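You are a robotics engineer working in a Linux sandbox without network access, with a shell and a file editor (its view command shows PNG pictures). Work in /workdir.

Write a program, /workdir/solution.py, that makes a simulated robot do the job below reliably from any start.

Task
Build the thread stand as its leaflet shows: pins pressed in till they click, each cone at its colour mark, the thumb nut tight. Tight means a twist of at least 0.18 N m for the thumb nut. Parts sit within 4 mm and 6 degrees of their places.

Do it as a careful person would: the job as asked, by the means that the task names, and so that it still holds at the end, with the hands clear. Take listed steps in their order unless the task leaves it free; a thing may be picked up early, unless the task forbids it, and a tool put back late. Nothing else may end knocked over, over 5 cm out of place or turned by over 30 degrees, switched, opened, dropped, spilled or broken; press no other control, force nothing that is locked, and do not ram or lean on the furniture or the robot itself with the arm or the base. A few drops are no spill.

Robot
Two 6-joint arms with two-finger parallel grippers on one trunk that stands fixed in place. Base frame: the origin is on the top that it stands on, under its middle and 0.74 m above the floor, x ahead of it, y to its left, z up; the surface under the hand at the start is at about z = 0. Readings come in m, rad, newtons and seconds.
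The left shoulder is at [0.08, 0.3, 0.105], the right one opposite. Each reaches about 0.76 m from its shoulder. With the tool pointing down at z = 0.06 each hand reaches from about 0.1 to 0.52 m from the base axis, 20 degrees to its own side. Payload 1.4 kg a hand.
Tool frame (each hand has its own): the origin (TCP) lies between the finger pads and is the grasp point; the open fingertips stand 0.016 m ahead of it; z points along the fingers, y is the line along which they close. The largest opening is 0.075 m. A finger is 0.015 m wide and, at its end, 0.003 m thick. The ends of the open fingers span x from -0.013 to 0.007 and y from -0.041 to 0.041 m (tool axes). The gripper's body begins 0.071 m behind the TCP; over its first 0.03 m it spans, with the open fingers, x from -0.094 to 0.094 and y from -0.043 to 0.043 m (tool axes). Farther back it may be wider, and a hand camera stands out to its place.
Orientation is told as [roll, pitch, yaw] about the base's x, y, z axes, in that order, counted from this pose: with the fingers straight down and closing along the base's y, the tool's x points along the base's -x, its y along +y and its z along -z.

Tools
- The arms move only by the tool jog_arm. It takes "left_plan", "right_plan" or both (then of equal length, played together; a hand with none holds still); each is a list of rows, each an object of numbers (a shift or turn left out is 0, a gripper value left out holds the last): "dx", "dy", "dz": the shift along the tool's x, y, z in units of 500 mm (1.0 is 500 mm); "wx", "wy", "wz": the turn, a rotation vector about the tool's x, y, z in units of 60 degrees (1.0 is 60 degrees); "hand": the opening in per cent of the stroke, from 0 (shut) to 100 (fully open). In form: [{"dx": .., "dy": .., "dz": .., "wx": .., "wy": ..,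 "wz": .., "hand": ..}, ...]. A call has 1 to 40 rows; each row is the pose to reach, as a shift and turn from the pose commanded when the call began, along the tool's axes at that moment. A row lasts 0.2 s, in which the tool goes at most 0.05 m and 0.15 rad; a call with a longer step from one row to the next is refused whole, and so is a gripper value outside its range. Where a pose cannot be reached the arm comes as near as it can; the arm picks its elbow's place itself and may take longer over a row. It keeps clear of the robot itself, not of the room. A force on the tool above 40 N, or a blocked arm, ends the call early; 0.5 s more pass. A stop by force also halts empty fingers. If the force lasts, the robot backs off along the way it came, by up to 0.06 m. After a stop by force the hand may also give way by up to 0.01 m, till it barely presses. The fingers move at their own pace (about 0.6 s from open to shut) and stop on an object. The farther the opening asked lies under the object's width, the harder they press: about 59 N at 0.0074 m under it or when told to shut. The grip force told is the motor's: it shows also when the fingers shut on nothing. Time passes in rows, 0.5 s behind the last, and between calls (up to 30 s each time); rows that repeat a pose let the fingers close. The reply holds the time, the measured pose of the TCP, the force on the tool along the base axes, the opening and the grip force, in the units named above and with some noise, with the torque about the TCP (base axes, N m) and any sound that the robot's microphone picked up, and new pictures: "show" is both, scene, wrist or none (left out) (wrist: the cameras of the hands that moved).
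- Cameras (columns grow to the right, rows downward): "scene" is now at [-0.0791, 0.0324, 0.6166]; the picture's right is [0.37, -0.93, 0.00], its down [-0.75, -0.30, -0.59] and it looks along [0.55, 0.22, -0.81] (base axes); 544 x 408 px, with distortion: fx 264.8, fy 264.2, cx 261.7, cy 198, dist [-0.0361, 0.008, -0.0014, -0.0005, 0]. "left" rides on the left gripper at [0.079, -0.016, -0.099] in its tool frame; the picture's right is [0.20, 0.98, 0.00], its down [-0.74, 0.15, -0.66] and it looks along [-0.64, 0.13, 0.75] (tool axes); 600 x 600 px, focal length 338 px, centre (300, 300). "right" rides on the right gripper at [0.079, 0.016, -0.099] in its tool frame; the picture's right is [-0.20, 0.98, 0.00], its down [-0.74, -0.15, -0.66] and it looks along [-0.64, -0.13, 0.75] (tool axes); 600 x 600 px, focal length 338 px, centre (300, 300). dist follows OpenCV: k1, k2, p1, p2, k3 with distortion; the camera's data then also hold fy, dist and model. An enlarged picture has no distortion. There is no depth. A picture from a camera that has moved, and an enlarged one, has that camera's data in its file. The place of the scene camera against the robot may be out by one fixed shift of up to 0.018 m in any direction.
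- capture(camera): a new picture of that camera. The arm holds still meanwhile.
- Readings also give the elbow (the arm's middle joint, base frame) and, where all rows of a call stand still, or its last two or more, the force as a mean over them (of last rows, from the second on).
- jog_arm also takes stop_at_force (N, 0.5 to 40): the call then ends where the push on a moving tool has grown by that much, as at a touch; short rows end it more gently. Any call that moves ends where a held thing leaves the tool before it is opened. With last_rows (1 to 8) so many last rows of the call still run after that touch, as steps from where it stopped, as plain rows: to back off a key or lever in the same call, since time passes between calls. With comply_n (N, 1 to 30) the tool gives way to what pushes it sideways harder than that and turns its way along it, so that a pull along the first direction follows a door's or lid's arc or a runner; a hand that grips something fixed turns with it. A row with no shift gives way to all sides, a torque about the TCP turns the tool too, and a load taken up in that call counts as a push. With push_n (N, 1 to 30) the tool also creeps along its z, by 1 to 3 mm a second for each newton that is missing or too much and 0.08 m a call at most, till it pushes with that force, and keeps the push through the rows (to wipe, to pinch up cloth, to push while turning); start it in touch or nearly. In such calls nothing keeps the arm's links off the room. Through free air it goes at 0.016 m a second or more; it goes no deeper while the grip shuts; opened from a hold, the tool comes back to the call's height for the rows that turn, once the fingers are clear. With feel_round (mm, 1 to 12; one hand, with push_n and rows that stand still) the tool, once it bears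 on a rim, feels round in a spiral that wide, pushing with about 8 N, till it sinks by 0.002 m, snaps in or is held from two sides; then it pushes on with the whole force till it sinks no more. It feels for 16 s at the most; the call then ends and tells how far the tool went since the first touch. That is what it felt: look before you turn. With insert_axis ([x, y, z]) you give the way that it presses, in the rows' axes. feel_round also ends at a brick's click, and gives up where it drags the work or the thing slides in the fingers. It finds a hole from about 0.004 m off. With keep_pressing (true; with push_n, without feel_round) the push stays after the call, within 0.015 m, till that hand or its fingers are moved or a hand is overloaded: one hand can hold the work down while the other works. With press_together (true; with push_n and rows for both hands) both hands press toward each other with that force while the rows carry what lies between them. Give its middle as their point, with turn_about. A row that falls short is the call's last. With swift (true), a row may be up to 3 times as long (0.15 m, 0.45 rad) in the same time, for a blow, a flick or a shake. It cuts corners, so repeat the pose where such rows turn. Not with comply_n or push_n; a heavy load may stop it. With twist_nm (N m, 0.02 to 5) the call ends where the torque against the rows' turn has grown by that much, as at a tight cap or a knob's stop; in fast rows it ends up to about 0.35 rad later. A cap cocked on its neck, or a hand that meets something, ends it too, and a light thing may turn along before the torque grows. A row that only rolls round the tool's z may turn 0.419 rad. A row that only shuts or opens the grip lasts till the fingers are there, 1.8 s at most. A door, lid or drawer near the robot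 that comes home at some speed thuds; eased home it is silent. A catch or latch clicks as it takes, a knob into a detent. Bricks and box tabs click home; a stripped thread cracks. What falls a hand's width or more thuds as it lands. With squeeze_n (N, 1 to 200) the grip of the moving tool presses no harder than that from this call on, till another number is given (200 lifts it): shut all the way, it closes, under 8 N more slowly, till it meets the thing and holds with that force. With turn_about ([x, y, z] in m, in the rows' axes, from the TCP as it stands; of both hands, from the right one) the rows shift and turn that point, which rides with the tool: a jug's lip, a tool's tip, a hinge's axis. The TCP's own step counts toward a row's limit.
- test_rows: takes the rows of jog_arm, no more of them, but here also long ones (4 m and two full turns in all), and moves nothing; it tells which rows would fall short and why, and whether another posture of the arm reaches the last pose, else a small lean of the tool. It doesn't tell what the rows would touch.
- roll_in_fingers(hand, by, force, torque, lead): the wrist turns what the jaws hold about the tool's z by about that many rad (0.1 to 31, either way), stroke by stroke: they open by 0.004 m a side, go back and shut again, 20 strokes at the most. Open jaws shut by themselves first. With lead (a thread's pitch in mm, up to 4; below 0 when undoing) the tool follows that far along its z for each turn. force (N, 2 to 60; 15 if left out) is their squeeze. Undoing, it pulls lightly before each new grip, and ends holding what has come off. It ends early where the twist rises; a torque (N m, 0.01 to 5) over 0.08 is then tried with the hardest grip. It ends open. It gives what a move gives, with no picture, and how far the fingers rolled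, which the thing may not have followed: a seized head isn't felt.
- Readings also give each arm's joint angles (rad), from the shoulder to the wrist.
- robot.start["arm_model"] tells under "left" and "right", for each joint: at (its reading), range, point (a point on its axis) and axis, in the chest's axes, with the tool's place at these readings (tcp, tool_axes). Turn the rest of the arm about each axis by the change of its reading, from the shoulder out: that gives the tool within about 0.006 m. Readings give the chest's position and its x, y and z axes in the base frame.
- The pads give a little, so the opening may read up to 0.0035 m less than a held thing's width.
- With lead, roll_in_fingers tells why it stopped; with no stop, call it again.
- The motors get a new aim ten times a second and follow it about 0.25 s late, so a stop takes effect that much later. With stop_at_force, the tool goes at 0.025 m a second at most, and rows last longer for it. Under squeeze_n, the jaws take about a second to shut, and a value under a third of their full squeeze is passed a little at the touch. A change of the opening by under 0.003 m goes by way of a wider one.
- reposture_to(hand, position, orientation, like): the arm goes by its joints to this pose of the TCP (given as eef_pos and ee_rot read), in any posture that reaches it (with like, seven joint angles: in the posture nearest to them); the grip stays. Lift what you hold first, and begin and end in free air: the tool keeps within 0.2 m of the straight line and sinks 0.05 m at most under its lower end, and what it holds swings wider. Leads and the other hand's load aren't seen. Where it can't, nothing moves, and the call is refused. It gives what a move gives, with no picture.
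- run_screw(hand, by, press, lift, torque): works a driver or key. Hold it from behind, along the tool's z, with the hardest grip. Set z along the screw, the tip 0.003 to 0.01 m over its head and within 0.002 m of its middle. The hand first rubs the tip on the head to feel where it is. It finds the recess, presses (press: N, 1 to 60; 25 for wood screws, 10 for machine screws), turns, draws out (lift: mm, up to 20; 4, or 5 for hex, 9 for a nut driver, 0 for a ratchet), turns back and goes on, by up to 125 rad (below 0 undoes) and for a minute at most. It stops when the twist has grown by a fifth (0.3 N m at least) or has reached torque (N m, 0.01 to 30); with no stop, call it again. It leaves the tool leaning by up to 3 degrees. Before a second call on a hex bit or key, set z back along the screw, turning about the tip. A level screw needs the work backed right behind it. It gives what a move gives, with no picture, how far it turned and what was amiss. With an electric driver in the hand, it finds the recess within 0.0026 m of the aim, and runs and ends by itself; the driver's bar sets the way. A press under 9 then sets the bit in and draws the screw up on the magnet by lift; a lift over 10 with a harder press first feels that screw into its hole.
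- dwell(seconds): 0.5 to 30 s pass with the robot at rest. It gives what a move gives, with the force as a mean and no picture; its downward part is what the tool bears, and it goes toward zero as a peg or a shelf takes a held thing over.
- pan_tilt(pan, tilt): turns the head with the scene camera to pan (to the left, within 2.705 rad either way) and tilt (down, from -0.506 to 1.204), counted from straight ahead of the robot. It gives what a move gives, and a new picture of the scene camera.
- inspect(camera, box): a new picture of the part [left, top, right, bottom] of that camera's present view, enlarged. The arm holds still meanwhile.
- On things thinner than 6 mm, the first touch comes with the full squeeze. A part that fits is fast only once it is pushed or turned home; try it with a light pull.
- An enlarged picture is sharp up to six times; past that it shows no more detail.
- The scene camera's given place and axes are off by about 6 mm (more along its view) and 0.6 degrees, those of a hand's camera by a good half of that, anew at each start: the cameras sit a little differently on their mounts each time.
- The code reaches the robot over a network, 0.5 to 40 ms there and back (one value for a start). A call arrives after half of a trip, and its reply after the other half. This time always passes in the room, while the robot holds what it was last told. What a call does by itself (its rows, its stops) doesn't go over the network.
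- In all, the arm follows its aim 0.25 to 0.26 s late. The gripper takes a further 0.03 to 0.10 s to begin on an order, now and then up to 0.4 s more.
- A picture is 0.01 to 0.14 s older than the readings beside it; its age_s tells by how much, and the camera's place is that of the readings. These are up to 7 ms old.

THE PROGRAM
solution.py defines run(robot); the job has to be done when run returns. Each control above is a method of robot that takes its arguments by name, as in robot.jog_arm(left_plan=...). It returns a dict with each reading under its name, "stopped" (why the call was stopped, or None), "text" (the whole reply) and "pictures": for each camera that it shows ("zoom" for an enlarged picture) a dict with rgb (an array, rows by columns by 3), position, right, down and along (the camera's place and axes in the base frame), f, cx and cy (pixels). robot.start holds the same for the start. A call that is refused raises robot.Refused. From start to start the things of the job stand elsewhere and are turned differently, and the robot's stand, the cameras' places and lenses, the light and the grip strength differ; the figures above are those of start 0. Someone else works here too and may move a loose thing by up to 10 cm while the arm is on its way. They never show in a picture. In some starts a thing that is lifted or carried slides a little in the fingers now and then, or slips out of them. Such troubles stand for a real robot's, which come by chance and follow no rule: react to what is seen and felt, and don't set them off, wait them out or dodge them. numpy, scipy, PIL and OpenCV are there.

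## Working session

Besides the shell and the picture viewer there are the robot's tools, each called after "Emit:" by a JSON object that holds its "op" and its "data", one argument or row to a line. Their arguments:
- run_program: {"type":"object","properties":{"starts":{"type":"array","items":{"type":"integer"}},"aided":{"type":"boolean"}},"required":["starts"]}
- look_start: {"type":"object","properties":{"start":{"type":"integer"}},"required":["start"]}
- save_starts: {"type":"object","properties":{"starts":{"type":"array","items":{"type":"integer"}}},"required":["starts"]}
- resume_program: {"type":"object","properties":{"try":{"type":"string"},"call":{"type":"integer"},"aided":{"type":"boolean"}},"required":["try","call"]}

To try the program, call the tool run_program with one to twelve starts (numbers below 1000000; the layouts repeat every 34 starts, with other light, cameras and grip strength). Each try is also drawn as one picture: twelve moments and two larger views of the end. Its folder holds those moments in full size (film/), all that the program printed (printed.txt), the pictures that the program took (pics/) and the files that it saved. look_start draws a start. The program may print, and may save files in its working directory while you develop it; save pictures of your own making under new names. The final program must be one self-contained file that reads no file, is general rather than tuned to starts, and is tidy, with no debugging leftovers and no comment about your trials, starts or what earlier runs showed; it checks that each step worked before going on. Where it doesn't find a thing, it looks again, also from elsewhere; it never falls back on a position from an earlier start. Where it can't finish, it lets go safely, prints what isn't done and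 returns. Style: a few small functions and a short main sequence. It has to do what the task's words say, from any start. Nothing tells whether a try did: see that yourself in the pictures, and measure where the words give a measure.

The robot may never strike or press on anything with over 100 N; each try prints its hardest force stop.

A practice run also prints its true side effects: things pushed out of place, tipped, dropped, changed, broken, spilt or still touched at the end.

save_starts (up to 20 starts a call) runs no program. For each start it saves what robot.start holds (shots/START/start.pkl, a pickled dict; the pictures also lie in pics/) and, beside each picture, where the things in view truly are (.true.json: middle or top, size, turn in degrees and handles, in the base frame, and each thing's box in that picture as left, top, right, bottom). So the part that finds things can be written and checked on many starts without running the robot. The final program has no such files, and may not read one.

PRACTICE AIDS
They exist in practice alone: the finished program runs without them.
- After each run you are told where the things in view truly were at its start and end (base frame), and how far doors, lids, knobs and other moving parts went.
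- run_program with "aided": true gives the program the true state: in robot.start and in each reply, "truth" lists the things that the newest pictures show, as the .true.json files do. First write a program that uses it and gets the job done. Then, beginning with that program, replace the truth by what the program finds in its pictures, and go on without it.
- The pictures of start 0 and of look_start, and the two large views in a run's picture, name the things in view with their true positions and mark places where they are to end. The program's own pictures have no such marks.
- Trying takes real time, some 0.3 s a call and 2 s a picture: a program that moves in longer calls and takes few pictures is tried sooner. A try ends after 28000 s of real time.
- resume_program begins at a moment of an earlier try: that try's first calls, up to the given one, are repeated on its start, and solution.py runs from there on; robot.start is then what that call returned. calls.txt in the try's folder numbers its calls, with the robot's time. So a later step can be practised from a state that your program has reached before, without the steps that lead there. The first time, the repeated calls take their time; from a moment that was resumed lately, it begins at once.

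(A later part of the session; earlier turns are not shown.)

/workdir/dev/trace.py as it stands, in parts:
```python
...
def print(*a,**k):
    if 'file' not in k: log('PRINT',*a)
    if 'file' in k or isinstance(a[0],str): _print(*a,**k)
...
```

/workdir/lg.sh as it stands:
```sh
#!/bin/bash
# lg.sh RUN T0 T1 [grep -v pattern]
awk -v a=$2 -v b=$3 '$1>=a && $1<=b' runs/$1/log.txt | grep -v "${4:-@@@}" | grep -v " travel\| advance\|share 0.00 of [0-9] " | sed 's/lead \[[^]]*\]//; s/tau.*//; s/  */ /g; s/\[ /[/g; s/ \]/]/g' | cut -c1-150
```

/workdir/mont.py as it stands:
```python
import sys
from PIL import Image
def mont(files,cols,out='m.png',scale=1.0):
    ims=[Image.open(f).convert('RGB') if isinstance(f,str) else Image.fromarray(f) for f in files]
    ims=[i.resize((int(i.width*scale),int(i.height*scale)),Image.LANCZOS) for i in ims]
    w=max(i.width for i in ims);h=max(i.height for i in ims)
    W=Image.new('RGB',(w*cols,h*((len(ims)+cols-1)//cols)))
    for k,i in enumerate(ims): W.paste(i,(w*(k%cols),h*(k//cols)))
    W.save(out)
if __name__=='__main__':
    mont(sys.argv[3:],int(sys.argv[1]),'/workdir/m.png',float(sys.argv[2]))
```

Emit:
{"op": "run_program", "data": {
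  "starts": [56,57,59,68,69,39,40,41,42,43,45,46],
  "aided": true
}}

```text
start 56: the program ran to its end; ended at 1384 s after 800 calls; force stops 0; side effects: none; picture: runs/024_start56/film.png
truly, at the start (base frame, m): thread stand base middle [0.356, -0.25, 0.018], turned -88.0 degrees; cone dish middle [0.376, -0.007, 0.019], turned -113.0 degrees; cone holder middle [0.461, -0.513, 0.036], turned -20.0 degrees; yellow thread cone middle [0.427, 0.093, 0.067], turned -124.0 degrees; cone dish middle [0.219, -0.17, 0.007], turned -78.0 degrees; cone holder middle [0.19, -0.32, 0.02], turned 170.0 degrees; green thread cone middle [0.373, 0.249, 0.055], turned 146.0 degrees; cone dish middle [0.275, 0.165, 0.019], turned -126.0 degrees; cone holder middle [0.337, -0.539, 0.036], turned -40.0 degrees; red thread cone middle [0.549, 0.273, 0.022], turned 173.0 degrees; cone dish middle [0.114, -0.028, 0.007], turned -96.0 degrees; cone holder middle [0.413, -0.748, 0.02], turned 56.0 degrees; blue thread cone middle [0.458, -0.008, 0.067], turned 90.0 degrees; steel mast middle [0.48, -0.655, 0.117], turned -90.0 degrees; thread guide bar middle [0.37, -0.468, 0.028], turned 0.0 degrees; spool pin middle [0.405, -0.52, 0.052], turned 90.0 degrees
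truly, at the end (base frame, m): thread stand base middle [0.356, -0.25, 0.018], turned -88.0 degrees; cone dish middle [0.369, -0.379, 0.026], turned -126.0 degrees; yellow thread cone middle [0.36, -0.12, 0.078], turned -151.0 degrees; cone dish middle [0.362, -0.198, 0.026], turned -137.0 degrees; cone holder middle [0.369, -0.379, 0.043], turned -46.0 degrees; green thread cone middle [0.362, -0.198, 0.078], turned 94.0 degrees; cone dish middle [0.359, -0.12, 0.026], turned 176.0 degrees; cone holder middle [0.359, -0.12, 0.043], turned 34.0 degrees; red thread cone middle [0.366, -0.302, 0.078], turned 65.0 degrees; cone dish middle [0.367, -0.302, 0.026], turned 55.0 degrees; cone holder middle [0.366, -0.302, 0.043], turned 103.0 degrees; blue thread cone middle [0.368, -0.38, 0.078], turned 54.0 degrees; steel mast middle [0.364, -0.25, 0.12], turned -87.0 degrees; thread guide bar middle [0.364, -0.25, 0.216], turned 96.0 degrees; spool pin middle [0.359, -0.12, 0.055], turned 152.0 degrees; spool pin middle [0.37, -0.379, 0.055], turned 107.0 degrees
Trouble with the holder: the holder is not where it was.
The thread stand is built.
clock 1384

start 57: the program ran to its end; ended at 1626 s after 887 calls; force stops 0; side effects: none; picture: runs/024_start57/film.png
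truly, at the start (base frame, m): thread stand base middle [0.353, -0.244, 0.018], turned -99.0 degrees; cone dish middle [0.39, 0.252, 0.007], turned -111.0 degrees; cone holder middle [0.196, -0.468, 0.02], turned 97.0 degrees; yellow thread cone middle [0.481, 0.093, 0.067], turned 147.0 degrees; cone dish middle [0.137, 0.001, 0.007], turned -105.0 degrees; cone holder middle [0.258, -0.518, 0.036], turned -81.0 degrees; green thread cone middle [0.368, 0.168, 0.067], turned 90.0 degrees; cone dish middle [0.162, -0.101, 0.007], turned 112.0 degrees; cone holder middle [0.147, -0.667, 0.015], turned -85.0 degrees; red thread cone middle [0.479, 0.233, 0.055], turned -15.0 degrees; cone dish middle [0.207, 0.09, 0.007], turned 98.0 degrees; cone holder middle [0.338, -0.737, 0.02], turned -17.0 degrees; blue thread cone middle [0.46, 0.005, 0.067], turned 162.0 degrees; steel mast middle [0.48, -0.655, 0.117], turned -90.0 degrees; thread guide bar middle [0.37, -0.468, 0.028], turned 0.0 degrees; spool pin middle [0.405, -0.52, 0.052], turned 90.0 degrees
truly, at the end (base frame, m): thread stand base middle [0.353, -0.244, 0.018], turned -99.0 degrees; cone dish middle [0.382, -0.117, 0.026], turned -91.0 degrees; yellow thread cone middle [0.383, -0.117, 0.078], turned 125.0 degrees; cone dish middle [0.34, -0.373, 0.026], turned 152.0 degrees; green thread cone middle [0.368, -0.193, 0.078], turned 49.0 degrees; cone dish middle [0.352, -0.296, 0.026], turned 26.0 degrees; cone holder middle [0.339, -0.373, 0.043], turned 128.0 degrees; red thread cone middle [0.352, -0.296, 0.078], turned -91.0 degrees; cone dish middle [0.369, -0.194, 0.026], turned 164.0 degrees; blue thread cone middle [0.516, -0.083, 0.05], turned 131.0 degrees; steel mast middle [0.48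, -0.655, 0.117], turned -90.0 degrees; thread guide bar middle [0.37, -0.468, 0.028], turned 0.0 degrees; spool pin middle [0.338, -0.373, 0.055], turned 111.0 degrees; thumb nut middle [0.354, 0.054, 0.02], turned 93.0 degrees; cone board middle [0.37, 0.08, 0.006], turned -90.0 degrees; purple shorts middle [0.465, 0.384, 0.022], its own corners (two of the hem, then the upper outer ends) [[0.442, 0.328, 0.002], [0.447, 0.437, 0.001], [0.47, 0.431, 0.015], [0.492, 0.423, 0.001]], the middle of its top edge [0.449, 0.47, 0.024], 29% lying open
Trouble with the blue cone: stopped in row 11 (right hand): the held thing left the tool.
Trouble with the blue cone: no blue cone is to be seen.
Trouble with the blue cone: no blue cone is to be seen.
Trouble with the blue cone: no blue cone is to be seen.
Trouble with the blue cone: no blue cone is to be seen.
Trouble with the blue cone: no blue cone is to be seen.
Trouble with the blue cone: no blue cone is to be seen.
Trouble with the blue cone: no blue cone is to be seen.
enough
clock 1626

start 59: the program ran to its end; ended at 1504 s after 858 calls; force stops 0; side effects: none; picture: runs/024_start59/film.png
truly, at the start (base frame, m): thread stand base middle [0.32, 0.112, 0.018], turned 8.0 degrees; cone dish middle [0.124, 0.529, 0.007], turned -40.0 degrees; cone holder middle [0.315, -0.144, 0.036], turned -144.0 degrees; yellow thread cone middle [0.458, 0.48, 0.067], turned 90.0 degrees; cone holder middle [0.216, -0.009, 0.02], turned 78.0 degrees; green thread cone middle [0.306, 0.689, 0.021], turned 168.0 degrees; cone dish middle [0.423, 0.313, 0.007], turned -8.0 degrees; cone holder middle [0.325, -0.347, 0.015], turned -8.0 degrees; red thread cone middle [0.358, 0.701, 0.022], turned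 -7.0 degrees; cone dish middle [0.368, 0.392, 0.019], turned 90.0 degrees; cone holder middle [0.476, -0.207, 0.036], turned 2.0 degrees; blue thread cone middle [0.474, 0.399, 0.067], turned 30.0 degrees; steel mast middle [0.48, -0.255, 0.117], turned -90.0 degrees; thread guide bar middle [0.37, -0.068, 0.028], turned 0.0 degrees; spool pin middle [0.405, -0.12, 0.052], turned 90.0 degrees; spool pin middle [0.405, -0.17, 0.052], turned 90.0 degrees
truly, at the end (base frame, m): thread stand base middle [0.32, 0.112, 0.018], turned 8.0 degrees; cone dish middle [0.19, 0.101, 0.026], turned -167.0 degrees; cone holder middle [0.371, 0.128, 0.043], turned -112.0 degrees; yellow thread cone middle [0.19, 0.102, 0.078], turned -13.0 degrees; cone dish middle [0.268, 0.113, 0.026], turned 83.0 degrees; cone holder middle [0.448, 0.139, 0.043], turned 105.0 degrees; green thread cone middle [0.268, 0.113, 0.078], turned 131.0 degrees; cone dish middle [0.371, 0.127, 0.026], turned -72.0 degrees; cone holder middle [0.19, 0.102, 0.043], turned -166.0 degrees; red thread cone middle [0.37, 0.127, 0.078], turned -13.0 degrees; cone dish middle [0.448, 0.138, 0.026], turned 53.0 degrees; cone holder middle [0.268, 0.113, 0.043], turned -65.0 degrees; blue thread cone middle [0.448, 0.14, 0.078], turned -16.0 degrees; steel mast middle [0.319, 0.119, 0.12], turned 7.0 degrees; thread guide bar middle [0.319, 0.12, 0.216], turned 7.0 degrees; spool pin middle [0.448, 0.138, 0.055], turned 128.0 degrees
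Trouble with the red cone: found no way to bring the red cone.
Trouble with the red cone: found no way to bring the red cone.
Trouble with the red cone: found no way to bring the red cone.
The thread stand is built.
clock 1504

start 68: the program ran to its end; ended at 1495 s after 862 calls; force stops 0; side effects: none; picture: runs/024_start68/film.png
truly, at the start (base frame, m): thread stand base middle [0.319, 0.2, 0.018], turned -9.0 degrees; cone dish middle [0.251, 0.696, 0.019], turned 56.0 degrees; cone holder middle [0.178, -0.144, 0.02], turned -128.0 degrees; cone dish middle [0.082, 0.531, 0.007], turned -60.0 degrees; cone holder middle [0.251, -0.241, 0.02], turned -165.0 degrees; green thread cone middle [0.378, 0.693, 0.067], turned -146.0 degrees; cone dish middle [0.192, 0.348, 0.007], turned 28.0 degrees; cone holder middle [0.503, -0.23, 0.02], turned 134.0 degrees; cone dish middle [0.294, 0.578, 0.019], turned 50.0 degrees; cone holder middle [0.454, -0.081, 0.036], turned -148.0 degrees; blue thread cone middle [0.468, 0.375, 0.021], turned 173.0 degrees; steel mast middle [0.48, -0.155, 0.117], turned -90.0 degrees; thread guide bar middle [0.37, 0.032, 0.028], turned 0.0 degrees; spool pin middle [0.405, -0.02, 0.052], turned 90.0 degrees; spool pin middle [0.405, -0.07, 0.052], turned 90.0 degrees; spool pin middle [0.405, -0.12, 0.052], turned 90.0 degrees
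truly, at the end (base frame, m): thread stand base middle [0.319, 0.2, 0.018], turned -9.0 degrees; cone dish middle [0.371, 0.199, 0.026], turned -60.0 degrees; yellow thread cone middle [0.191, 0.228, 0.078], turned -12.0 degrees; cone dish middle [0.269, 0.216, 0.026], turned 171.0 degrees; green thread cone middle [0.268, 0.215, 0.078], turned 172.0 degrees; cone dish middle [0.192, 0.229, 0.026], turned 19.0 degrees; cone holder middle [0.269, 0.216, 0.043], turned 151.0 degrees; red thread cone middle [0.371, 0.201, 0.078], turned 82.0 degrees; cone dish middle [0.449, 0.187, 0.026], turned 2.0 degrees; cone holder middle [0.371, 0.2, 0.043], turned -135.0 degrees; blue thread cone middle [0.45, 0.188, 0.078], turned -82.0 degrees; steel mast middle [0.321, 0.208, 0.12], turned -12.0 degrees; thread guide bar middle [0.321, 0.208, 0.216], turned -8.0 degrees; spool pin middle [0.448, 0.187, 0.055], turned 112.0 degrees; spool pin middle [0.371, 0.199, 0.055], turned 125.0 degrees; spool pin middle [0.192, 0.229, 0.055], turned 155.0 degrees
Trouble with the dish: the dish is not where it was.
The thread stand is built.
clock 1495

start 69: the program ran to its end; ended at 1444 s after 831 calls; force stops 0; side effects: none; picture: runs/024_start69/film.png
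truly, at the start (base frame, m): thread stand base middle [0.315, 0.148, 0.018], turned -178.0 degrees; cone dish middle [0.16, 0.43, 0.007], turned 145.0 degrees; cone holder middle [0.192, -0.223, 0.02], turned -152.0 degrees; yellow thread cone middle [0.458, 0.38, 0.067], turned 90.0 degrees; cone dish middle [0.298, 0.392, 0.019], turned -22.0 degrees; cone holder middle [0.221, -0.098, 0.02], turned 145.0 degrees; green thread cone middle [0.291, 0.549, 0.055], turned 4.0 degrees; cone dish middle [0.381, 0.511, 0.016], turned 126.0 degrees; cone holder middle [0.469, -0.442, 0.02], turned 38.0 degrees; red thread cone middle [0.458, 0.468, 0.067], turned 90.0 degrees; cone dish middle [0.302, 0.293, 0.019], turned 111.0 degrees; blue thread cone middle [0.448, 0.307, 0.067], turned -95.0 degrees; steel mast middle [0.48, -0.355, 0.117], turned -90.0 degrees; thread guide bar middle [0.37, -0.168, 0.028], turned 0.0 degrees; spool pin middle [0.405, -0.22, 0.052], turned 90.0 degrees; spool pin middle [0.405, -0.27, 0.052], turned 90.0 degrees
truly, at the end (base frame, m): thread stand base middle [0.315, 0.148, 0.018], turned -178.0 degrees; cone dish middle [0.185, 0.134, 0.026], turned 135.0 degrees; cone holder middle [0.367, 0.143, 0.043], turned -131.0 degrees; yellow thread cone middle [0.446, 0.146, 0.078], turned 82.0 degrees; cone dish middle [0.368, 0.142, 0.026], turned -80.0 degrees; green thread cone middle [0.368, 0.142, 0.078], turned -84.0 degrees; cone dish middle [0.263, 0.137, 0.026], turned 18.0 degrees; cone holder middle [0.263, 0.137, 0.043], turned 89.0 degrees; red thread cone middle [0.262, 0.138, 0.078], turned 35.0 degrees; cone dish middle [0.446, 0.146, 0.026], turned 83.0 degrees; blue thread cone middle [0.185, 0.133, 0.078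], turned -137.0 degrees; steel mast middle [0.315, 0.14, 0.12], turned 5.0 degrees; thread guide bar middle [0.315, 0.14, 0.216], turned 1.0 degrees; spool pin middle [0.367, 0.142, 0.055], turned 152.0 degrees; spool pin middle [0.445, 0.146, 0.055], turned 137.0 degrees; spool pin middle [0.263, 0.137, 0.055], turned 167.0 degrees
Trouble with the holder: the holder is not where it was.
The thread stand is built.
clock 1444

start 39: the program ran to its end; ended at 1439 s after 831 calls; force stops 0; side effects: none; picture: runs/024_start39/film.png
truly, at the start (base frame, m): thread stand base middle [0.36, 0.255, 0.018], turned -90.0 degrees; cone dish middle [0.258, 0.685, 0.019], turned -104.0 degrees; cone holder middle [0.486, 0.117, 0.02], turned -82.0 degrees; yellow thread cone middle [0.451, 0.522, 0.067], turned -18.0 degrees; cone dish middle [0.086, 0.483, 0.007], turned -114.0 degrees; cone holder middle [0.196, -0.195, 0.02], turned 7.0 degrees; green thread cone middle [0.351, 0.648, 0.067], turned -104.0 degrees; cone dish middle [0.357, 0.463, 0.019], turned -2.0 degrees; cone holder middle [0.222, 0.154, 0.02], turned 113.0 degrees; red thread cone middle [0.463, 0.682, 0.067], turned 63.0 degrees; cone dish middle [0.176, 0.387, 0.007], turned -132.0 degrees; cone holder middle [0.449, -0.015, 0.036], turned -43.0 degrees; blue thread cone middle [0.473, 0.429, 0.055], turned -21.0 degrees; steel mast middle [0.48, -0.155, 0.117], turned -90.0 degrees; thread guide bar middle [0.37, 0.032, 0.028], turned 0.0 degrees; spool pin middle [0.405, -0.02, 0.052], turned 90.0 degrees
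truly, at the end (base frame, m): thread stand base middle [0.36, 0.255, 0.018], turned -90.0 degrees; cone dish middle [0.368, 0.125, 0.026], turned -149.0 degrees; yellow thread cone middle [0.367, 0.385, 0.078], turned -53.0 degrees; cone dish middle [0.368, 0.385, 0.026], turned 126.0 degrees; green thread cone middle [0.367, 0.308, 0.078], turned -165.0 degrees; cone dish middle [0.368, 0.204, 0.026], turned 88.0 degrees; red thread cone middle [0.368, 0.204, 0.078], turned 14.0 degrees; cone dish middle [0.368, 0.308, 0.026], turned 152.0 degrees; blue thread cone middle [0.367, 0.125, 0.078], turned -76.0 degrees; steel mast middle [0.368, 0.255, 0.12], turned -89.0 degrees; thread guide bar middle [0.368, 0.255, 0.216], turned -93.0 degrees; thumb nut middle [0.368, 0.255, 0.227], turned 83.0 degrees; folded yellow t-shirt middle [0.595, -0.07, 0.651], turned -89.0 degrees; folded blue t-shirt middle [0.605, -0.066, 0.63], turned -91.0 degrees; dress form foot middle [0.67, 0.255, 0.637], turned -90.0 degrees
The thread stand is built.
clock 1439

start 40: the program ran to its end; ended at 1381 s after 786 calls; force stops 0; side effects: shorts was pushed out of place; picture: runs/024_start40/film.png
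truly, at the start (base frame, m): thread stand base middle [0.31, 0.055, 0.018], turned -90.0 degrees; cone dish middle [0.142, 0.48, 0.007], turned -13.0 degrees; cone holder middle [0.291, -0.215, 0.036], turned -91.0 degrees; yellow thread cone middle [0.42, 0.369, 0.067], turned -115.0 degrees; cone dish middle [0.249, 0.375, 0.019], turned -133.0 degrees; cone holder middle [0.116, -0.182, 0.02], turned -105.0 degrees; green thread cone middle [0.323, 0.6, 0.023], turned -10.0 degrees; cone dish middle [0.171, 0.2, 0.007], turned -162.0 degrees; cone holder middle [0.185, -0.111, 0.02], turned -162.0 degrees; red thread cone middle [0.436, 0.459, 0.067], turned 122.0 degrees; cone dish middle [0.138, 0.065, 0.007], turned -40.0 degrees; cone holder middle [0.307, -0.274, 0.036], turned 1.0 degrees; blue thread cone middle [0.408, 0.292, 0.067], turned 90.0 degrees; steel mast middle [0.43, -0.355, 0.117], turned -90.0 degrees; thread guide bar middle [0.32, -0.168, 0.028], turned 0.0 degrees; spool pin middle [0.355, -0.22, 0.052], turned 90.0 degrees
truly, at the end (base frame, m): thread stand base middle [0.31, 0.055, 0.018], turned -90.0 degrees; cone dish middle [0.318, 0.185, 0.026], turned -133.0 degrees; cone holder middle [0.318, 0.106, 0.043], turned -66.0 degrees; yellow thread cone middle [0.316, 0.186, 0.078], turned 164.0 degrees; cone dish middle [0.318, 0.003, 0.026], turned 138.0 degrees; green thread cone middle [0.318, 0.105, 0.078], turned -13.0 degrees; cone dish middle [0.318, 0.107, 0.026], turned 122.0 degrees; cone holder middle [0.317, 0.185, 0.043], turned -95.0 degrees; red thread cone middle [0.317, 0.004, 0.078], turned 30.0 degrees; cone dish middle [0.319, -0.075, 0.026], turned -112.0 degrees; cone holder middle [0.317, 0.003,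 0.043], turned 28.0 degrees; blue thread cone middle [0.319, -0.075, 0.078], turned 42.0 degrees; steel mast middle [0.318, 0.055, 0.12], turned -91.0 degrees; thread guide bar middle [0.318, 0.055, 0.216], turned 88.0 degrees; spool pin middle [0.318, 0.107, 0.055], turned 136.0 degrees; spool pin middle [0.317, 0.186, 0.055], turned 150.0 degrees
The thread stand is built.
clock 1380

start 41: the program ran to its end; ended at 1363 s after 767 calls; force stops 0; side effects: none; picture: runs/024_start41/film.png
truly, at the start (base frame, m): thread stand base middle [0.27, -0.12, 0.018], turned 17.0 degrees; cone dish middle [0.261, 0.336, 0.007], turned 130.0 degrees; cone holder middle [0.353, -0.571, 0.036], turned 116.0 degrees; yellow thread cone middle [0.438, 0.178, 0.067], turned -87.0 degrees; cone dish middle [0.152, 0.148, 0.007], turned 13.0 degrees; cone holder middle [0.252, -0.456, 0.036], turned 126.0 degrees; green thread cone middle [0.322, 0.388, 0.022], turned -16.0 degrees; cone dish middle [0.133, 0.037, 0.007], turned -102.0 degrees; cone holder middle [0.197, -0.513, 0.02], turned -18.0 degrees; red thread cone middle [0.471, 0.276, 0.067], turned -65.0 degrees; cone dish middle [0.335, 0.056, 0.019], turned -109.0 degrees; cone holder middle [0.199, -0.622, 0.02], turned -71.0 degrees; blue thread cone middle [0.446, 0.079, 0.067], turned 112.0 degrees; steel mast middle [0.48, -0.555, 0.117], turned -90.0 degrees; thread guide bar middle [0.37, -0.368, 0.028], turned 0.0 degrees; spool pin middle [0.405, -0.42, 0.052], turned 90.0 degrees
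truly, at the end (base frame, m): thread stand base middle [0.27, -0.12, 0.018], turned 17.0 degrees; cone dish middle [0.218, -0.127, 0.026], turned -63.0 degrees; cone holder middle [0.317, -0.098, 0.043], turned 151.0 degrees; yellow thread cone middle [0.143, -0.15, 0.078], turned -171.0 degrees; cone dish middle [0.392, -0.074, 0.026], turned -64.0 degrees; cone holder middle [0.392, -0.075, 0.043], turned -146.0 degrees; green thread cone middle [0.217, -0.126, 0.078], turned -78.0 degrees; cone dish middle [0.144, -0.15, 0.026], turned -102.0 degrees; cone holder middle [0.143, -0.149, 0.043], turned 5.0 degrees; red thread cone middle [0.317, -0.099, 0.078], turned -122.0 degrees; cone dish middle [0.317, -0.098, 0.026], turned -77.0 degrees; cone holder middle [0.217, -0.127, 0.043], turned 33.0 degrees; blue thread cone middle [0.393, -0.075, 0.078], turned 116.0 degrees; steel mast middle [0.268, -0.112, 0.12], turned 17.0 degrees; thread guide bar middle [0.268, -0.112, 0.216], turned 20.0 degrees; spool pin middle [0.317, -0.098, 0.055], turned 167.0 degrees
The thread stand is built.
clock 1363

start 42: the program ran to its end; ended at 1693 s after 948 calls; force stops 0; side effects: shorts was pushed out of place; picture: runs/024_start42/film.png
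truly, at the start (base frame, m): thread stand base middle [0.438, -0.263, 0.018], turned -86.0 degrees; cone dish middle [0.146, -0.022, 0.007], turned 81.0 degrees; cone holder middle [0.329, -0.611, 0.036], turned 48.0 degrees; yellow thread cone middle [0.429, 0.087, 0.067], turned -36.0 degrees; cone dish middle [0.187, 0.114, 0.007], turned 111.0 degrees; cone holder middle [0.187, -0.344, 0.02], turned 116.0 degrees; green thread cone middle [0.332, 0.198, 0.067], turned 4.0 degrees; cone dish middle [0.22, -0.275, 0.007], turned -3.0 degrees; cone holder middle [0.192, -0.684, 0.02], turned -69.0 degrees; red thread cone middle [0.485, 0.284, 0.034], turned 167.0 degrees; cone dish middle [0.174, 0.232, 0.007], turned -43.0 degrees; cone holder middle [0.398, -0.738, 0.02], turned -102.0 degrees; blue thread cone middle [0.463, -0.121, 0.04], turned -13.0 degrees; steel mast middle [0.48, -0.655, 0.117], turned -90.0 degrees; thread guide bar middle [0.37, -0.468, 0.028], turned 0.0 degrees; spool pin middle [0.405, -0.52, 0.052], turned 90.0 degrees
truly, at the end (base frame, m): thread stand base middle [0.438, -0.263, 0.018], turned -86.0 degrees; cone dish middle [0.449, -0.314, 0.026], turned -36.0 degrees; cone holder middle [0.437, -0.133, 0.043], turned 122.0 degrees; yellow thread cone middle [0.436, -0.133, 0.078], turned -60.0 degrees; cone dish middle [0.455, -0.392, 0.026], turned 38.0 degrees; cone holder middle [0.442, -0.21, 0.043], turned 176.0 degrees; green thread cone middle [0.441, -0.21, 0.078], turned -57.0 degrees; cone dish middle [0.443, -0.21, 0.026], turned 89.0 degrees; cone holder middle [0.454, -0.392, 0.043], turned -49.0 degrees; red thread cone middle [0.45, -0.314, 0.078], turned 34.0 degrees; cone dish middle [0.437, -0.133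, 0.026], turned -145.0 degrees; cone holder middle [0.449, -0.314, 0.043], turned -36.0 degrees; blue thread cone middle [0.455, -0.391, 0.078], turned 123.0 degrees; steel mast middle [0.446, -0.263, 0.12], turned -87.0 degrees; thread guide bar middle [0.446, -0.263, 0.216], turned 93.0 degrees; spool pin middle [0.437, -0.133, 0.055], turned 154.0 degrees
Trouble with the red cone: found no way to take the red cone.
Trouble with the red cone: out of the left arm's reach.
Trouble with the red cone: the fingers don't get round the red cone.
Trouble with the red cone: found no way to take the red cone.
The thread stand is built.
clock 1693

start 43: the program ran to its end; ended at 1711 s after 1035 calls; force stops 0; side effects: none; picture: runs/024_start43/film.png
truly, at the start (base frame, m): thread stand base middle [0.255, 0.032, 0.018], turned -4.0 degrees; cone dish middle [0.188, 0.164, 0.007], turned 11.0 degrees; cone holder middle [0.505, -0.314, 0.036], turned -43.0 degrees; yellow thread cone middle [0.422, 0.284, 0.067], turned -57.0 degrees; cone dish middle [0.235, 0.265, 0.017], turned -28.0 degrees; cone holder middle [0.245, -0.552, 0.02], turned 87.0 degrees; green thread cone middle [0.315, 0.443, 0.055], turned -52.0 degrees; cone dish middle [0.219, -0.099, 0.007], turned -39.0 degrees; cone holder middle [0.207, -0.181, 0.02], turned -101.0 degrees; red thread cone middle [0.556, 0.495, 0.023], turned 172.0 degrees; cone dish middle [0.368, 0.192, 0.019], turned 90.0 degrees; cone holder middle [0.166, -0.255, 0.02], turned 27.0 degrees; blue thread cone middle [0.458, 0.192, 0.067], turned 90.0 degrees; steel mast middle [0.48, -0.455, 0.117], turned -90.0 degrees; thread guide bar middle [0.37, -0.268, 0.028], turned 0.0 degrees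; spool pin middle [0.405, -0.32, 0.052], turned 90.0 degrees
truly, at the end (base frame, m): thread stand base middle [0.255, 0.032, 0.018], turned -4.0 degrees; cone dish middle [0.204, 0.045, 0.026], turned -127.0 degrees; yellow thread cone middle [0.126, 0.049, 0.078], turned -133.0 degrees; cone dish middle [0.126, 0.049, 0.026], turned -152.0 degrees; cone holder middle [0.307, 0.037, 0.043], turned -176.0 degrees; green thread cone middle [0.203, 0.045, 0.078], turned -148.0 degrees; cone dish middle [0.386, 0.031, 0.026], turned -28.0 degrees; cone holder middle [0.204, 0.045, 0.043], turned -67.0 degrees; red thread cone middle [0.308, 0.037, 0.078], turned 113.0 degrees; cone dish middle [0.307, 0.037, 0.026], turned 69.0 degrees; cone holder middle [0.126, 0.049, 0.043], turned 32.0 degrees; blue thread cone middle [0.385, 0.032, 0.078], turned 61.0 degrees; steel mast middle [0.256, 0.04, 0.12], turned -4.0 degrees; thread guide bar middle [0.255, 0.04, 0.216], turned -2.0 degrees; spool pin middle [0.385, 0.031, 0.055], turned 146.0 degrees; spool pin middle [0.307, 0.037, 0.055], turned 160.0 degrees
Trouble with the holder: the fingers don't get round the holder.
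Trouble with the holder: the fingers don't get round the holder.
Trouble with the holder: the fingers don't get round the holder.
Trouble with the nut: the nut is not where it was.
The thread stand is built.
clock 1711

start 45: the program ran to its end; ended at 1564 s after 904 calls; force stops 0; side effects: none; picture: runs/024_start45/film.png
truly, at the start (base frame, m): thread stand base middle [0.252, 0.109, 0.018], turned 6.0 degrees; cone dish middle [0.12, 0.433, 0.007], turned 117.0 degrees; cone holder middle [0.297, -0.345, 0.02], turned -6.0 degrees; yellow thread cone middle [0.458, 0.48, 0.067], turned 90.0 degrees; cone dish middle [0.23, 0.254, 0.007], turned -120.0 degrees; cone holder middle [0.202, -0.14, 0.026], turned 49.0 degrees; green thread cone middle [0.289, 0.722, 0.022], turned 175.0 degrees; cone dish middle [0.451, 0.666, 0.007], turned 95.0 degrees; cone holder middle [0.454, -0.02, 0.02], turned -90.0 degrees; red thread cone middle [0.491, 0.549, 0.067], turned -166.0 degrees; cone dish middle [0.187, 0.644, 0.007], turned -78.0 degrees; cone holder middle [0.237, -0.243, 0.036], turned 145.0 degrees; blue thread cone middle [0.458, 0.392, 0.067], turned 90.0 degrees; steel mast middle [0.48, -0.255, 0.117], turned -90.0 degrees; thread guide bar middle [0.37, -0.068, 0.028], turned 0.0 degrees; spool pin middle [0.405, -0.12, 0.052], turned 90.0 degrees
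truly, at the end (base frame, m): thread stand base middle [0.252, 0.109, 0.018], turned 6.0 degrees; cone dish middle [0.122, 0.102, 0.026], turned 79.0 degrees; cone holder middle [0.302, 0.123, 0.043], turned 98.0 degrees; yellow thread cone middle [0.122, 0.103, 0.078], turned -29.0 degrees; cone dish middle [0.2, 0.112, 0.026], turned -53.0 degrees; cone holder middle [0.121, 0.103, 0.043], turned 67.0 degrees; green thread cone middle [0.198, 0.112, 0.078], turned 88.0 degrees; cone dish middle [0.303, 0.123, 0.026], turned 27.0 degrees; cone holder middle [0.199, 0.111, 0.043], turned -112.0 degrees; red thread cone middle [0.303, 0.124, 0.078], turned 125.0 degrees; cone dish middle [0.38, 0.132, 0.026], turned -161.0 degrees; blue thread cone middle [0.381, 0.132, 0.078], turned 54.0 degrees; steel mast middle [0.251, 0.117, 0.12], turned 8.0 degrees; thread guide bar middle [0.252, 0.117, 0.216], turned 7.0 degrees; spool pin middle [0.303, 0.123, 0.055], turned 127.0 degrees; spool pin middle [0.199, 0.111, 0.055], turned 157.0 degrees
Trouble with the holder: the holder is not where it was.
The thread stand is built.
clock 1564

start 46: the program ran to its end; ended at 1369 s after 790 calls; force stops 0; side effects: none; picture: runs/024_start46/film.png
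truly, at the start (base frame, m): thread stand base middle [0.265, 0.083, 0.018], turned -1.0 degrees; cone dish middle [0.292, 0.283, 0.019], turned 6.0 degrees; cone holder middle [0.178, -0.344, 0.02], turned 22.0 degrees; yellow thread cone middle [0.468, 0.366, 0.067], turned -137.0 degrees; cone dish middle [0.143, 0.45, 0.007], turned -177.0 degrees; cone holder middle [0.478, -0.249, 0.036], turned -96.0 degrees; cone dish middle [0.167, 0.309, 0.007], turned 13.0 degrees; cone holder middle [0.408, -0.082, 0.02], turned 101.0 degrees; red thread cone middle [0.459, 0.495, 0.067], turned 54.0 degrees; cone dish middle [0.275, 0.371, 0.019], turned -178.0 degrees; cone holder middle [0.323, -0.347, 0.036], turned -53.0 degrees; blue thread cone middle [0.45, 0.185, 0.022], turned 8.0 degrees; steel mast middle [0.48, -0.355, 0.117], turned -90.0 degrees; thread guide bar middle [0.37, -0.168, 0.028], turned 0.0 degrees; spool pin middle [0.405, -0.22, 0.052], turned 90.0 degrees; spool pin middle [0.405, -0.27, 0.052], turned 90.0 degrees
truly, at the end (base frame, m): thread stand base middle [0.265, 0.083, 0.018], turned -1.0 degrees; cone dish middle [0.396, 0.089, 0.026], turned -41.0 degrees; cone holder middle [0.135, 0.093, 0.043], turned 106.0 degrees; yellow thread cone middle [0.134, 0.093, 0.078], turned 162.0 degrees; cone dish middle [0.213, 0.092, 0.026], turned 131.0 degrees; cone holder middle [0.317, 0.089, 0.043], turned -54.0 degrees; green thread cone middle [0.212, 0.092, 0.078], turned 101.0 degrees; cone dish middle [0.135, 0.094, 0.026], turned -133.0 degrees; red thread cone middle [0.317, 0.09, 0.078], turned -5.0 degrees; cone dish middle [0.317, 0.089, 0.026], turned 106.0 degrees; cone holder middle [0.213, 0.092, 0.043], turned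 40.0 degrees; blue thread cone middle [0.395, 0.089, 0.078], turned -142.0 degrees; steel mast middle [0.266, 0.091, 0.12], turned 2.0 degrees; thread guide bar middle [0.266, 0.091, 0.216], turned -2.0 degrees; spool pin middle [0.317, 0.089, 0.055], turned 149.0 degrees; spool pin middle [0.396, 0.088, 0.055], turned 149.0 degrees
The thread stand is built.
clock 1369
```

```bash
cd /workdir; t=$(grep "left the tool" runs/024_start57/log.txt | head -1 | awk '{print $1}'); ./lg.sh 024_start57 $(python3 -c "print($t-32)") $t "rack\|board" | tail -24; grep "FOUND.*cone" runs/024_start4{0,2}/log.txt | cut -c1-150 | sed 's/  */ /g';  grep -n "take.*green cone\|take.*red cone" runs/024_start4{0,2}/log.txt
```

```text
 666.5 slide [0.4 -1.4 -54.8] miss [0.4 0.2 0.6] F [0.5 1.3 4.7] w 34.2
 666.5 let_go
 671.1 see#153 right base share 0.96 of 23 d [-0.4 0.4 0.4 0.2 -0.1 0.1]
 671.1 see#153 right pin share 0.88 of 26 d [-0.1 -0.3 0. 0.3 -0.1 0.]
 671.1 see#153 right holder share 0.88 of 57 d [-0.4 -0.1 -1. 0.6 0.7 -0.]
 671.1 SEATED holder [-0.6 -0.1 -1.] TRUE [339. -373. 43.] tilt 0 yaw 128.0 est-true [-0.1 -0.2 -0.9]
 671.1 fill
 671.1 take right blue cone
 671.1 reach_for right blue cone
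 677.0 see#154 right blue cone share 0.82 of 162 d [1.7 -0.9 -1.3 -0.2 -0. 0.1]
 681.6 approach miss [-0.3 -1. -0.4] 
 681.6 see#155 right blue cone share 0.73 of 162 d [1.4 -1.2 -0.7 -0. 0.1 -2.9]
 684.6 slide [8.8 2.5 -18.9] miss [1.5 -3.2 -1.2] F [-8.3 -8.6 -2.7] w 64.1
 687.4 push [0. 0. 0.] miss [1. 0.1 1.8] F [-2.2 -0.1 -1.6] 
 687.4 grasp right blue cone
 689.1 shut w 39.2 26.3
 691.4 slide [0. 0. 35.] miss [2.4 1.4 3.9] F [-10.8 -7.7 -6.] w 39.2
 691.4 see#156 right blue cone share 0.63 of 134 d [0.9 -0.2 0.5 -0.2 -1.5 -0.]
 693.2 see#157 scene blue cone share 0.85 of 82 d [-0.7 -0.4 -0.1 -0.3 0.3 -0.]
 693.2 fit blue cone
 693.2 hover
 695.9 ! stopped stopped in row 11 (right hand): the held thing left the tool; the commanded pose is now the measured one
 695.9 ! stopped in row 11 (right hand) the held thing left the tool; the commanded pose is now the measured one
runs/024_start40/log.txt: 32.4 FOUND yellow cone [427.3 352.9 66.5] tilt 0 TRUE [420. 369. 67.] tilt 0 yaw -115.0 est-true [ 7.3 -16.1 1.5]
runs/024_start40/log.txt: 32.4 FOUND green cone [330.1 579.4 26.5] tilt 93 TRUE [323. 600. 23.] tilt 92 yaw -10.0 est-true [ 7.3 -18.6 3.4]
runs/024_start40/log.txt: 32.4 FOUND red cone [443.1 442. 66. ] tilt 0 TRUE [436. 459. 67.] tilt 0 yaw 122.0 est-true [ 7.1 -17. 1. ]
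runs/024_start40/log.txt: 32.4 FOUND blue cone [413.8 275.3 66.2] tilt 1 TRUE [408. 292. 67.] tilt 0 yaw 90.0 est-true [ 5.8 -16.7 1.2]
runs/024_start42/log.txt: 32.2 FOUND yellow cone [426. 94.9 66.1] tilt 0 TRUE [429. 87. 67.] tilt 0 yaw -36.0 est-true [-3. 8. 1.1]
runs/024_start42/log.txt: 32.2 FOUND green cone [328.2 204.7 66. ] tilt 1 TRUE [332. 198. 67.] tilt 0 yaw 4.0 est-true [-3.8 6.7 1. ]
runs/024_start42/log.txt: 46.4 FOUND blue cone [ 471.4 -109.8 31.6] tilt 94 TRUE [ 463. -121. 40.] tilt 94 yaw -13.0 est-true [ 8.4 9.2 -8.6]
runs/024_start42/log.txt: 167.4 FOUND red cone [484.1 281.2 35.8] tilt 80 TRUE [485. 284. 34.] tilt 79 yaw 167.0 est-true [-0.8 -0.9 2.1]
runs/024_start40/log.txt:819: 726.9 take left red cone
runs/024_start40/log.txt:876: 776.7 take left green cone
runs/024_start42/log.txt:883: 826.8 take left red cone
runs/024_start42/log.txt:928: 905.5  FAIL in take found no way to take the red cone
runs/024_start42/log.txt:929: 905.5  FAIL in by_table found no way to take the red cone
runs/024_start42/log.txt:930: 905.5  FAIL in advance found no way to take the red cone
runs/024_start42/log.txt:931: 905.5 PRINT Trouble with the red cone: found no way to take the red cone.
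runs/024_start42/log.txt:936: 905.5 take left red cone
runs/024_start42/log.txt:974: 954.9 take left red cone
runs/024_start42/log.txt:1000: 995.9  FAIL in take the fingers don't get round the red cone
runs/024_start42/log.txt:1006: 995.9 take right green cone
runs/024_start42/log.txt:1132:1121.3 take left red cone
runs/024_start42/log.txt:1143:1146.4  FAIL in take found no way to take the red cone
runs/024_start42/log.txt:1144:1146.4  FAIL in by_table found no way to take the red cone
runs/024_start42/log.txt:1145:1146.4  FAIL in advance found no way to take the red cone
runs/024_start42/log.txt:1146:1146.4 PRINT Trouble with the red cone: found no way to take the red cone.
runs/024_start42/log.txt:1151:1146.4 take left red cone
runs/024_start42/log.txt:1174:1186.1 take right red cone
```

View /workdir/runs/024_start40/film.png

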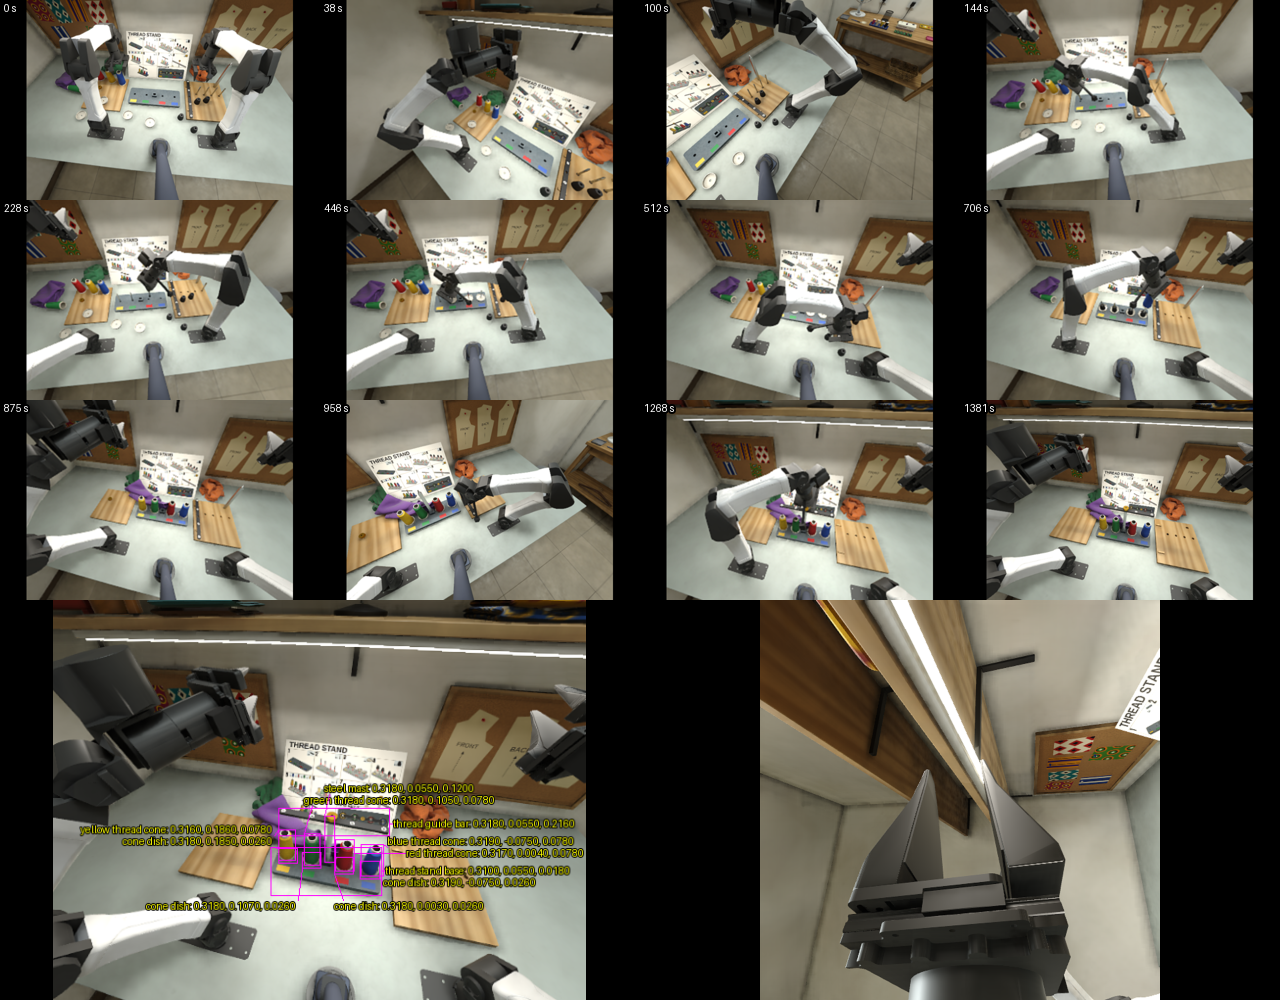

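```bash
cd /workdir && ./lg.sh 024_start40 776 802 "rack\|board\|base" | tail -14; ./lg.sh 024_start42 826 1190 "rack\|board\|base\|green\|yellow\|FAIL\|search\|get_clear\|pin\|offset" | grep "see#.*red\|shut\|PRINT\|put_down" | cut -c1-75 | tr '\n' ';'
```

```text
 776.7 see#186 left red cone share 0.82 of 143 d [-2.1 0.7 -0.2 -1.2 0.3 0.2]
 776.7 SEATED red cone [0.6 2.1 -0.2] TRUE [317. 4. 78.] tilt 0 yaw 30.0 est-true [2. -1.7 0.1]
 776.7 take left green cone
 776.7 reach_for left green cone
 784.2 see#187 left green cone share 0.87 of 115 d [-0.9 -2.4 -0.6 0.3 0.1 -1.3]
 789.1 approach miss [1.2 -0.7 0.] 
 789.1 see#188 left green cone share 0.77 of 112 d [-1.8 -0. -1.4 0.2 -0.2 0.1]
 792.0 slide [8.9 -5. -18.7] miss [-0.6 0.4 1.] F [-1.9 -1.1 2.9] w 64.5
 792.0 grasp left green cone
 793.9 shut w 39.2 30.1
 796.0 slide [0. 0. 35.] miss [-1.4 -2.6 1.7] F [0.4 -0.4 -6.2] w 39.2
 796.0 see#189 left green cone share 0.82 of 104 d [-2.4 0.8 0.1 2.2 0.3 -0.1]
 796.0 fit green cone
 796.0 hover
 841.2 see#189 left red cone share 0.80 of 140 d [-2.5 -4.8 2.1 -1.5 0.6 -3; 846.3 see#190 left red cone share 0.77 of 139 d [0.8 -0.7 -2.1 0.7 -0.3 -1; 850.8 see#191 left red cone share 0.69 of 140 d [8.8 2.4 -6.3 2.2 -3.1 -0.; 852.8 see#192 left red cone share 0.74 of 143 d [2.5 -1. -3.5 0.4 -0.8 -2.; 857.6 see#193 left red cone share 0.86 of 153 d [-2. -2.5 -0.3 1.4 -0.4 2.; 862.3 see#194 left red cone share 0.73 of 140 d [-1.8 0.6 -1.3 1.8 -2.4 2.; 867.6 see#195 left red cone share 0.71 of 143 d [-0.7 0.7 -2.5 -0.2 -0.4 -; 872.3 see#196 left red cone share 0.70 of 142 d [-1.5 0.8 0.3 -0.4 -0.3 -1; 872.3 see#197 left red cone share 0.80 of 143 d [-0.1 0.4 -2.8 -0.5 -0.2 -; 877.9 see#198 left red cone share 0.76 of 139 d [-1.2 -0. -0.9 0.4 -0.2 0.; 882.2 see#199 left red cone share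 0.80 of 141 d [-2.2 -1. -3.5 0.4 -2. 4.3; 883.8 see#200 left red cone share 0.79 of 143 d [-0.1 0. -2. -0.2 -0.3 -3.; 888.6 see#201 left red cone share 0.81 of 139 d [-1.2 -1.2 -0.2 0.2 -0.1 0; 893.1 see#202 left red cone share 0.77 of 142 d [-0.6 0.4 2. 0.6 -1.1 -3.8; 898.0 see#203 left red cone share 0.72 of 143 d [-1.3 -0.9 -1.8 0.1 -0.2 -; 903.4 see#204 left red cone share 0.63 of 139 d [-1.6 1.3 2.5 -0.9 -3.5 -0; 905.5 see#205 scene red cone share 0.77 of 169 d [0.7 -3.7 -1.4 0.4 -0.9 2; 905.5 PRINT Trouble with the red cone: found no way to take the red cone.; 909.7 see#206 left red cone share 0.76 of 142 d [-1.8 1. -0.3 -0.2 -0.2 -2; 914.5 see#207 left red cone share 0.75 of 142 d [0.8 -0.5 -0.5 0.1 0. 0.1]; 918.8 see#208 left red cone share 0.77 of 141 d [-5.3 0.1 4.3 0.1 -5.8 -0.; 920.8 see#209 left red cone share 0.79 of 144 d [-0.2 -0.6 -0.2 -0. -0.1 0; 925.4 see#210 left red cone share 0.75 of 142 d [-1.8 -0.6 -2. -0.6 -0.7 -; 930.7 see#211 left red cone share 0.79 of 137 d [-12.6 -1. 5.4 2.2 -15.1 -; 933.2 see#212 left red cone share 0.77 of 143 d [-0.1 -1.5 -2.7 0.5 -0.4 0; 938.3 see#213 left red cone share 0.69 of 143 d [-1.1 -0.4 0.9 -0.1 0. 0.6; 945.5 see#214 left red cone share 0.76 of 142 d [-1.1 0.1 2.1 0.7 -4.1 -0.; 952.2 see#215 left red cone share 0.77 of 142 d [-2.9 1.2 -0.6 -0.2 -0.3 -; 954.9 PRINT Trouble with the red cone: out of the left arm's reach.; 958.0 see#216 left red cone share 0.61 of 126 d [0.1 -0.5 0.1 -0.3 -0.4 -1; 958.0 see#217 scene red cone share 0.85 of 166 d [-0.9 -0.8 -1.8 0.3 -0.6 ; 963.4 see#218 left red cone share 0.65 of 124 d [0.8 -0.5 -1. 0.1 -0.1 -0.; 970.3 see#219 left red cone share 0.60 of 123 d [-1. 0.9 3.2 -0. -1.7 -0.2; 970.3 see#220 scene red cone share 0.79 of 166 d [-0.6 -0.6 -2.2 0.4 -0.3 ; 975.7 see#221 left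 red cone share 0.67 of 117 d [-1. -1.1 -2.5 0.4 -0.3 0.; 983.2 see#222 left red cone share 0.54 of 124 d [-0.7 1.7 1.6 -0.6 -0.4 -2; 983.2 see#223 scene red cone share 0.85 of 165 d [-2. -0.9 0.6 1.1 -2.2 -0; 988.7 see#224 left red cone share 0.66 of 120 d [0.5 -1.1 -1. 0.3 0.2 -0.9; 995.9 PRINT Trouble with the red cone: the fingers don't get round the red;1030.5 shut w 39.8 26.1;1086.7 shut w 39.4 25.8;1134.4 see#252 left red cone share 0.71 of 141 d [-3. -1.2 2.7 -0.9 -0. 0.4;1139.4 see#253 left red cone share 0.67 of 128 d [-1.4 -1. -1.9 -0.2 -0.4 0;1144.3 see#254 left red cone share 0.58 of 141 d [-11.5 -2.5 2.1 -0.5 -3.6 ;1146.4 see#255 scene red cone share 0.85 of 164 d [5. 1.9 -1.4 6.1 -7.2 0.1;1146.4 PRINT Trouble with the red cone: found no way to take the red cone.;1154.5 see#256 left red cone share 0.63 of 130 d [-0.4 0.1 -0.3 -0.1 -0.1 -;1154.5 see#257 scene red cone share 0.85 of 163 d [-0.1 0.2 -0.1 0.1 -0.1 -;1159.5 see#258 left red cone share 0.63 of 120 d [-0.5 -0.1 -0.2 0. -0.1 -0;1159.5 see#259 scene red cone share 0.85 of 163 d [-0. 0.1 -0.1 0.1 -0. -0.;1166.8 shut w 40.1 27.2;1169.2 see#260 left red cone share 0.76 of 115 d [-0.5 0.3 0.5 0.7 0.5 -0.];1169.2 put_down left red cone;1173.9 see#261 left red cone share 0.76 of 115 d [-0.3 0.1 -0.1 0. 0.3 0.];1175.5 see#262 scene red cone share 0.85 of 118 d [0.5 -4.4 3.2 -0.2 -0.1 -;1186.1 see#263 left red cone share 0.74 of 131 d [0.4 5.6 -0.7 0.7 0.9 0.1];
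```

```bash
cd /workdir && a=runs/024_start40/ov; b=runs/024_start42/ov; python3 mont.py 4 0.7 $a/002_raw.jpg $a/187.jpg $a/188.jpg $a/189.jpg $b/004_raw.jpg $b/189.jpg $b/191.jpg $b/205.jpg $b/255.jpg $b/258.jpg $b/260.jpg $b/262.jpg
```

```text
(no output)
```

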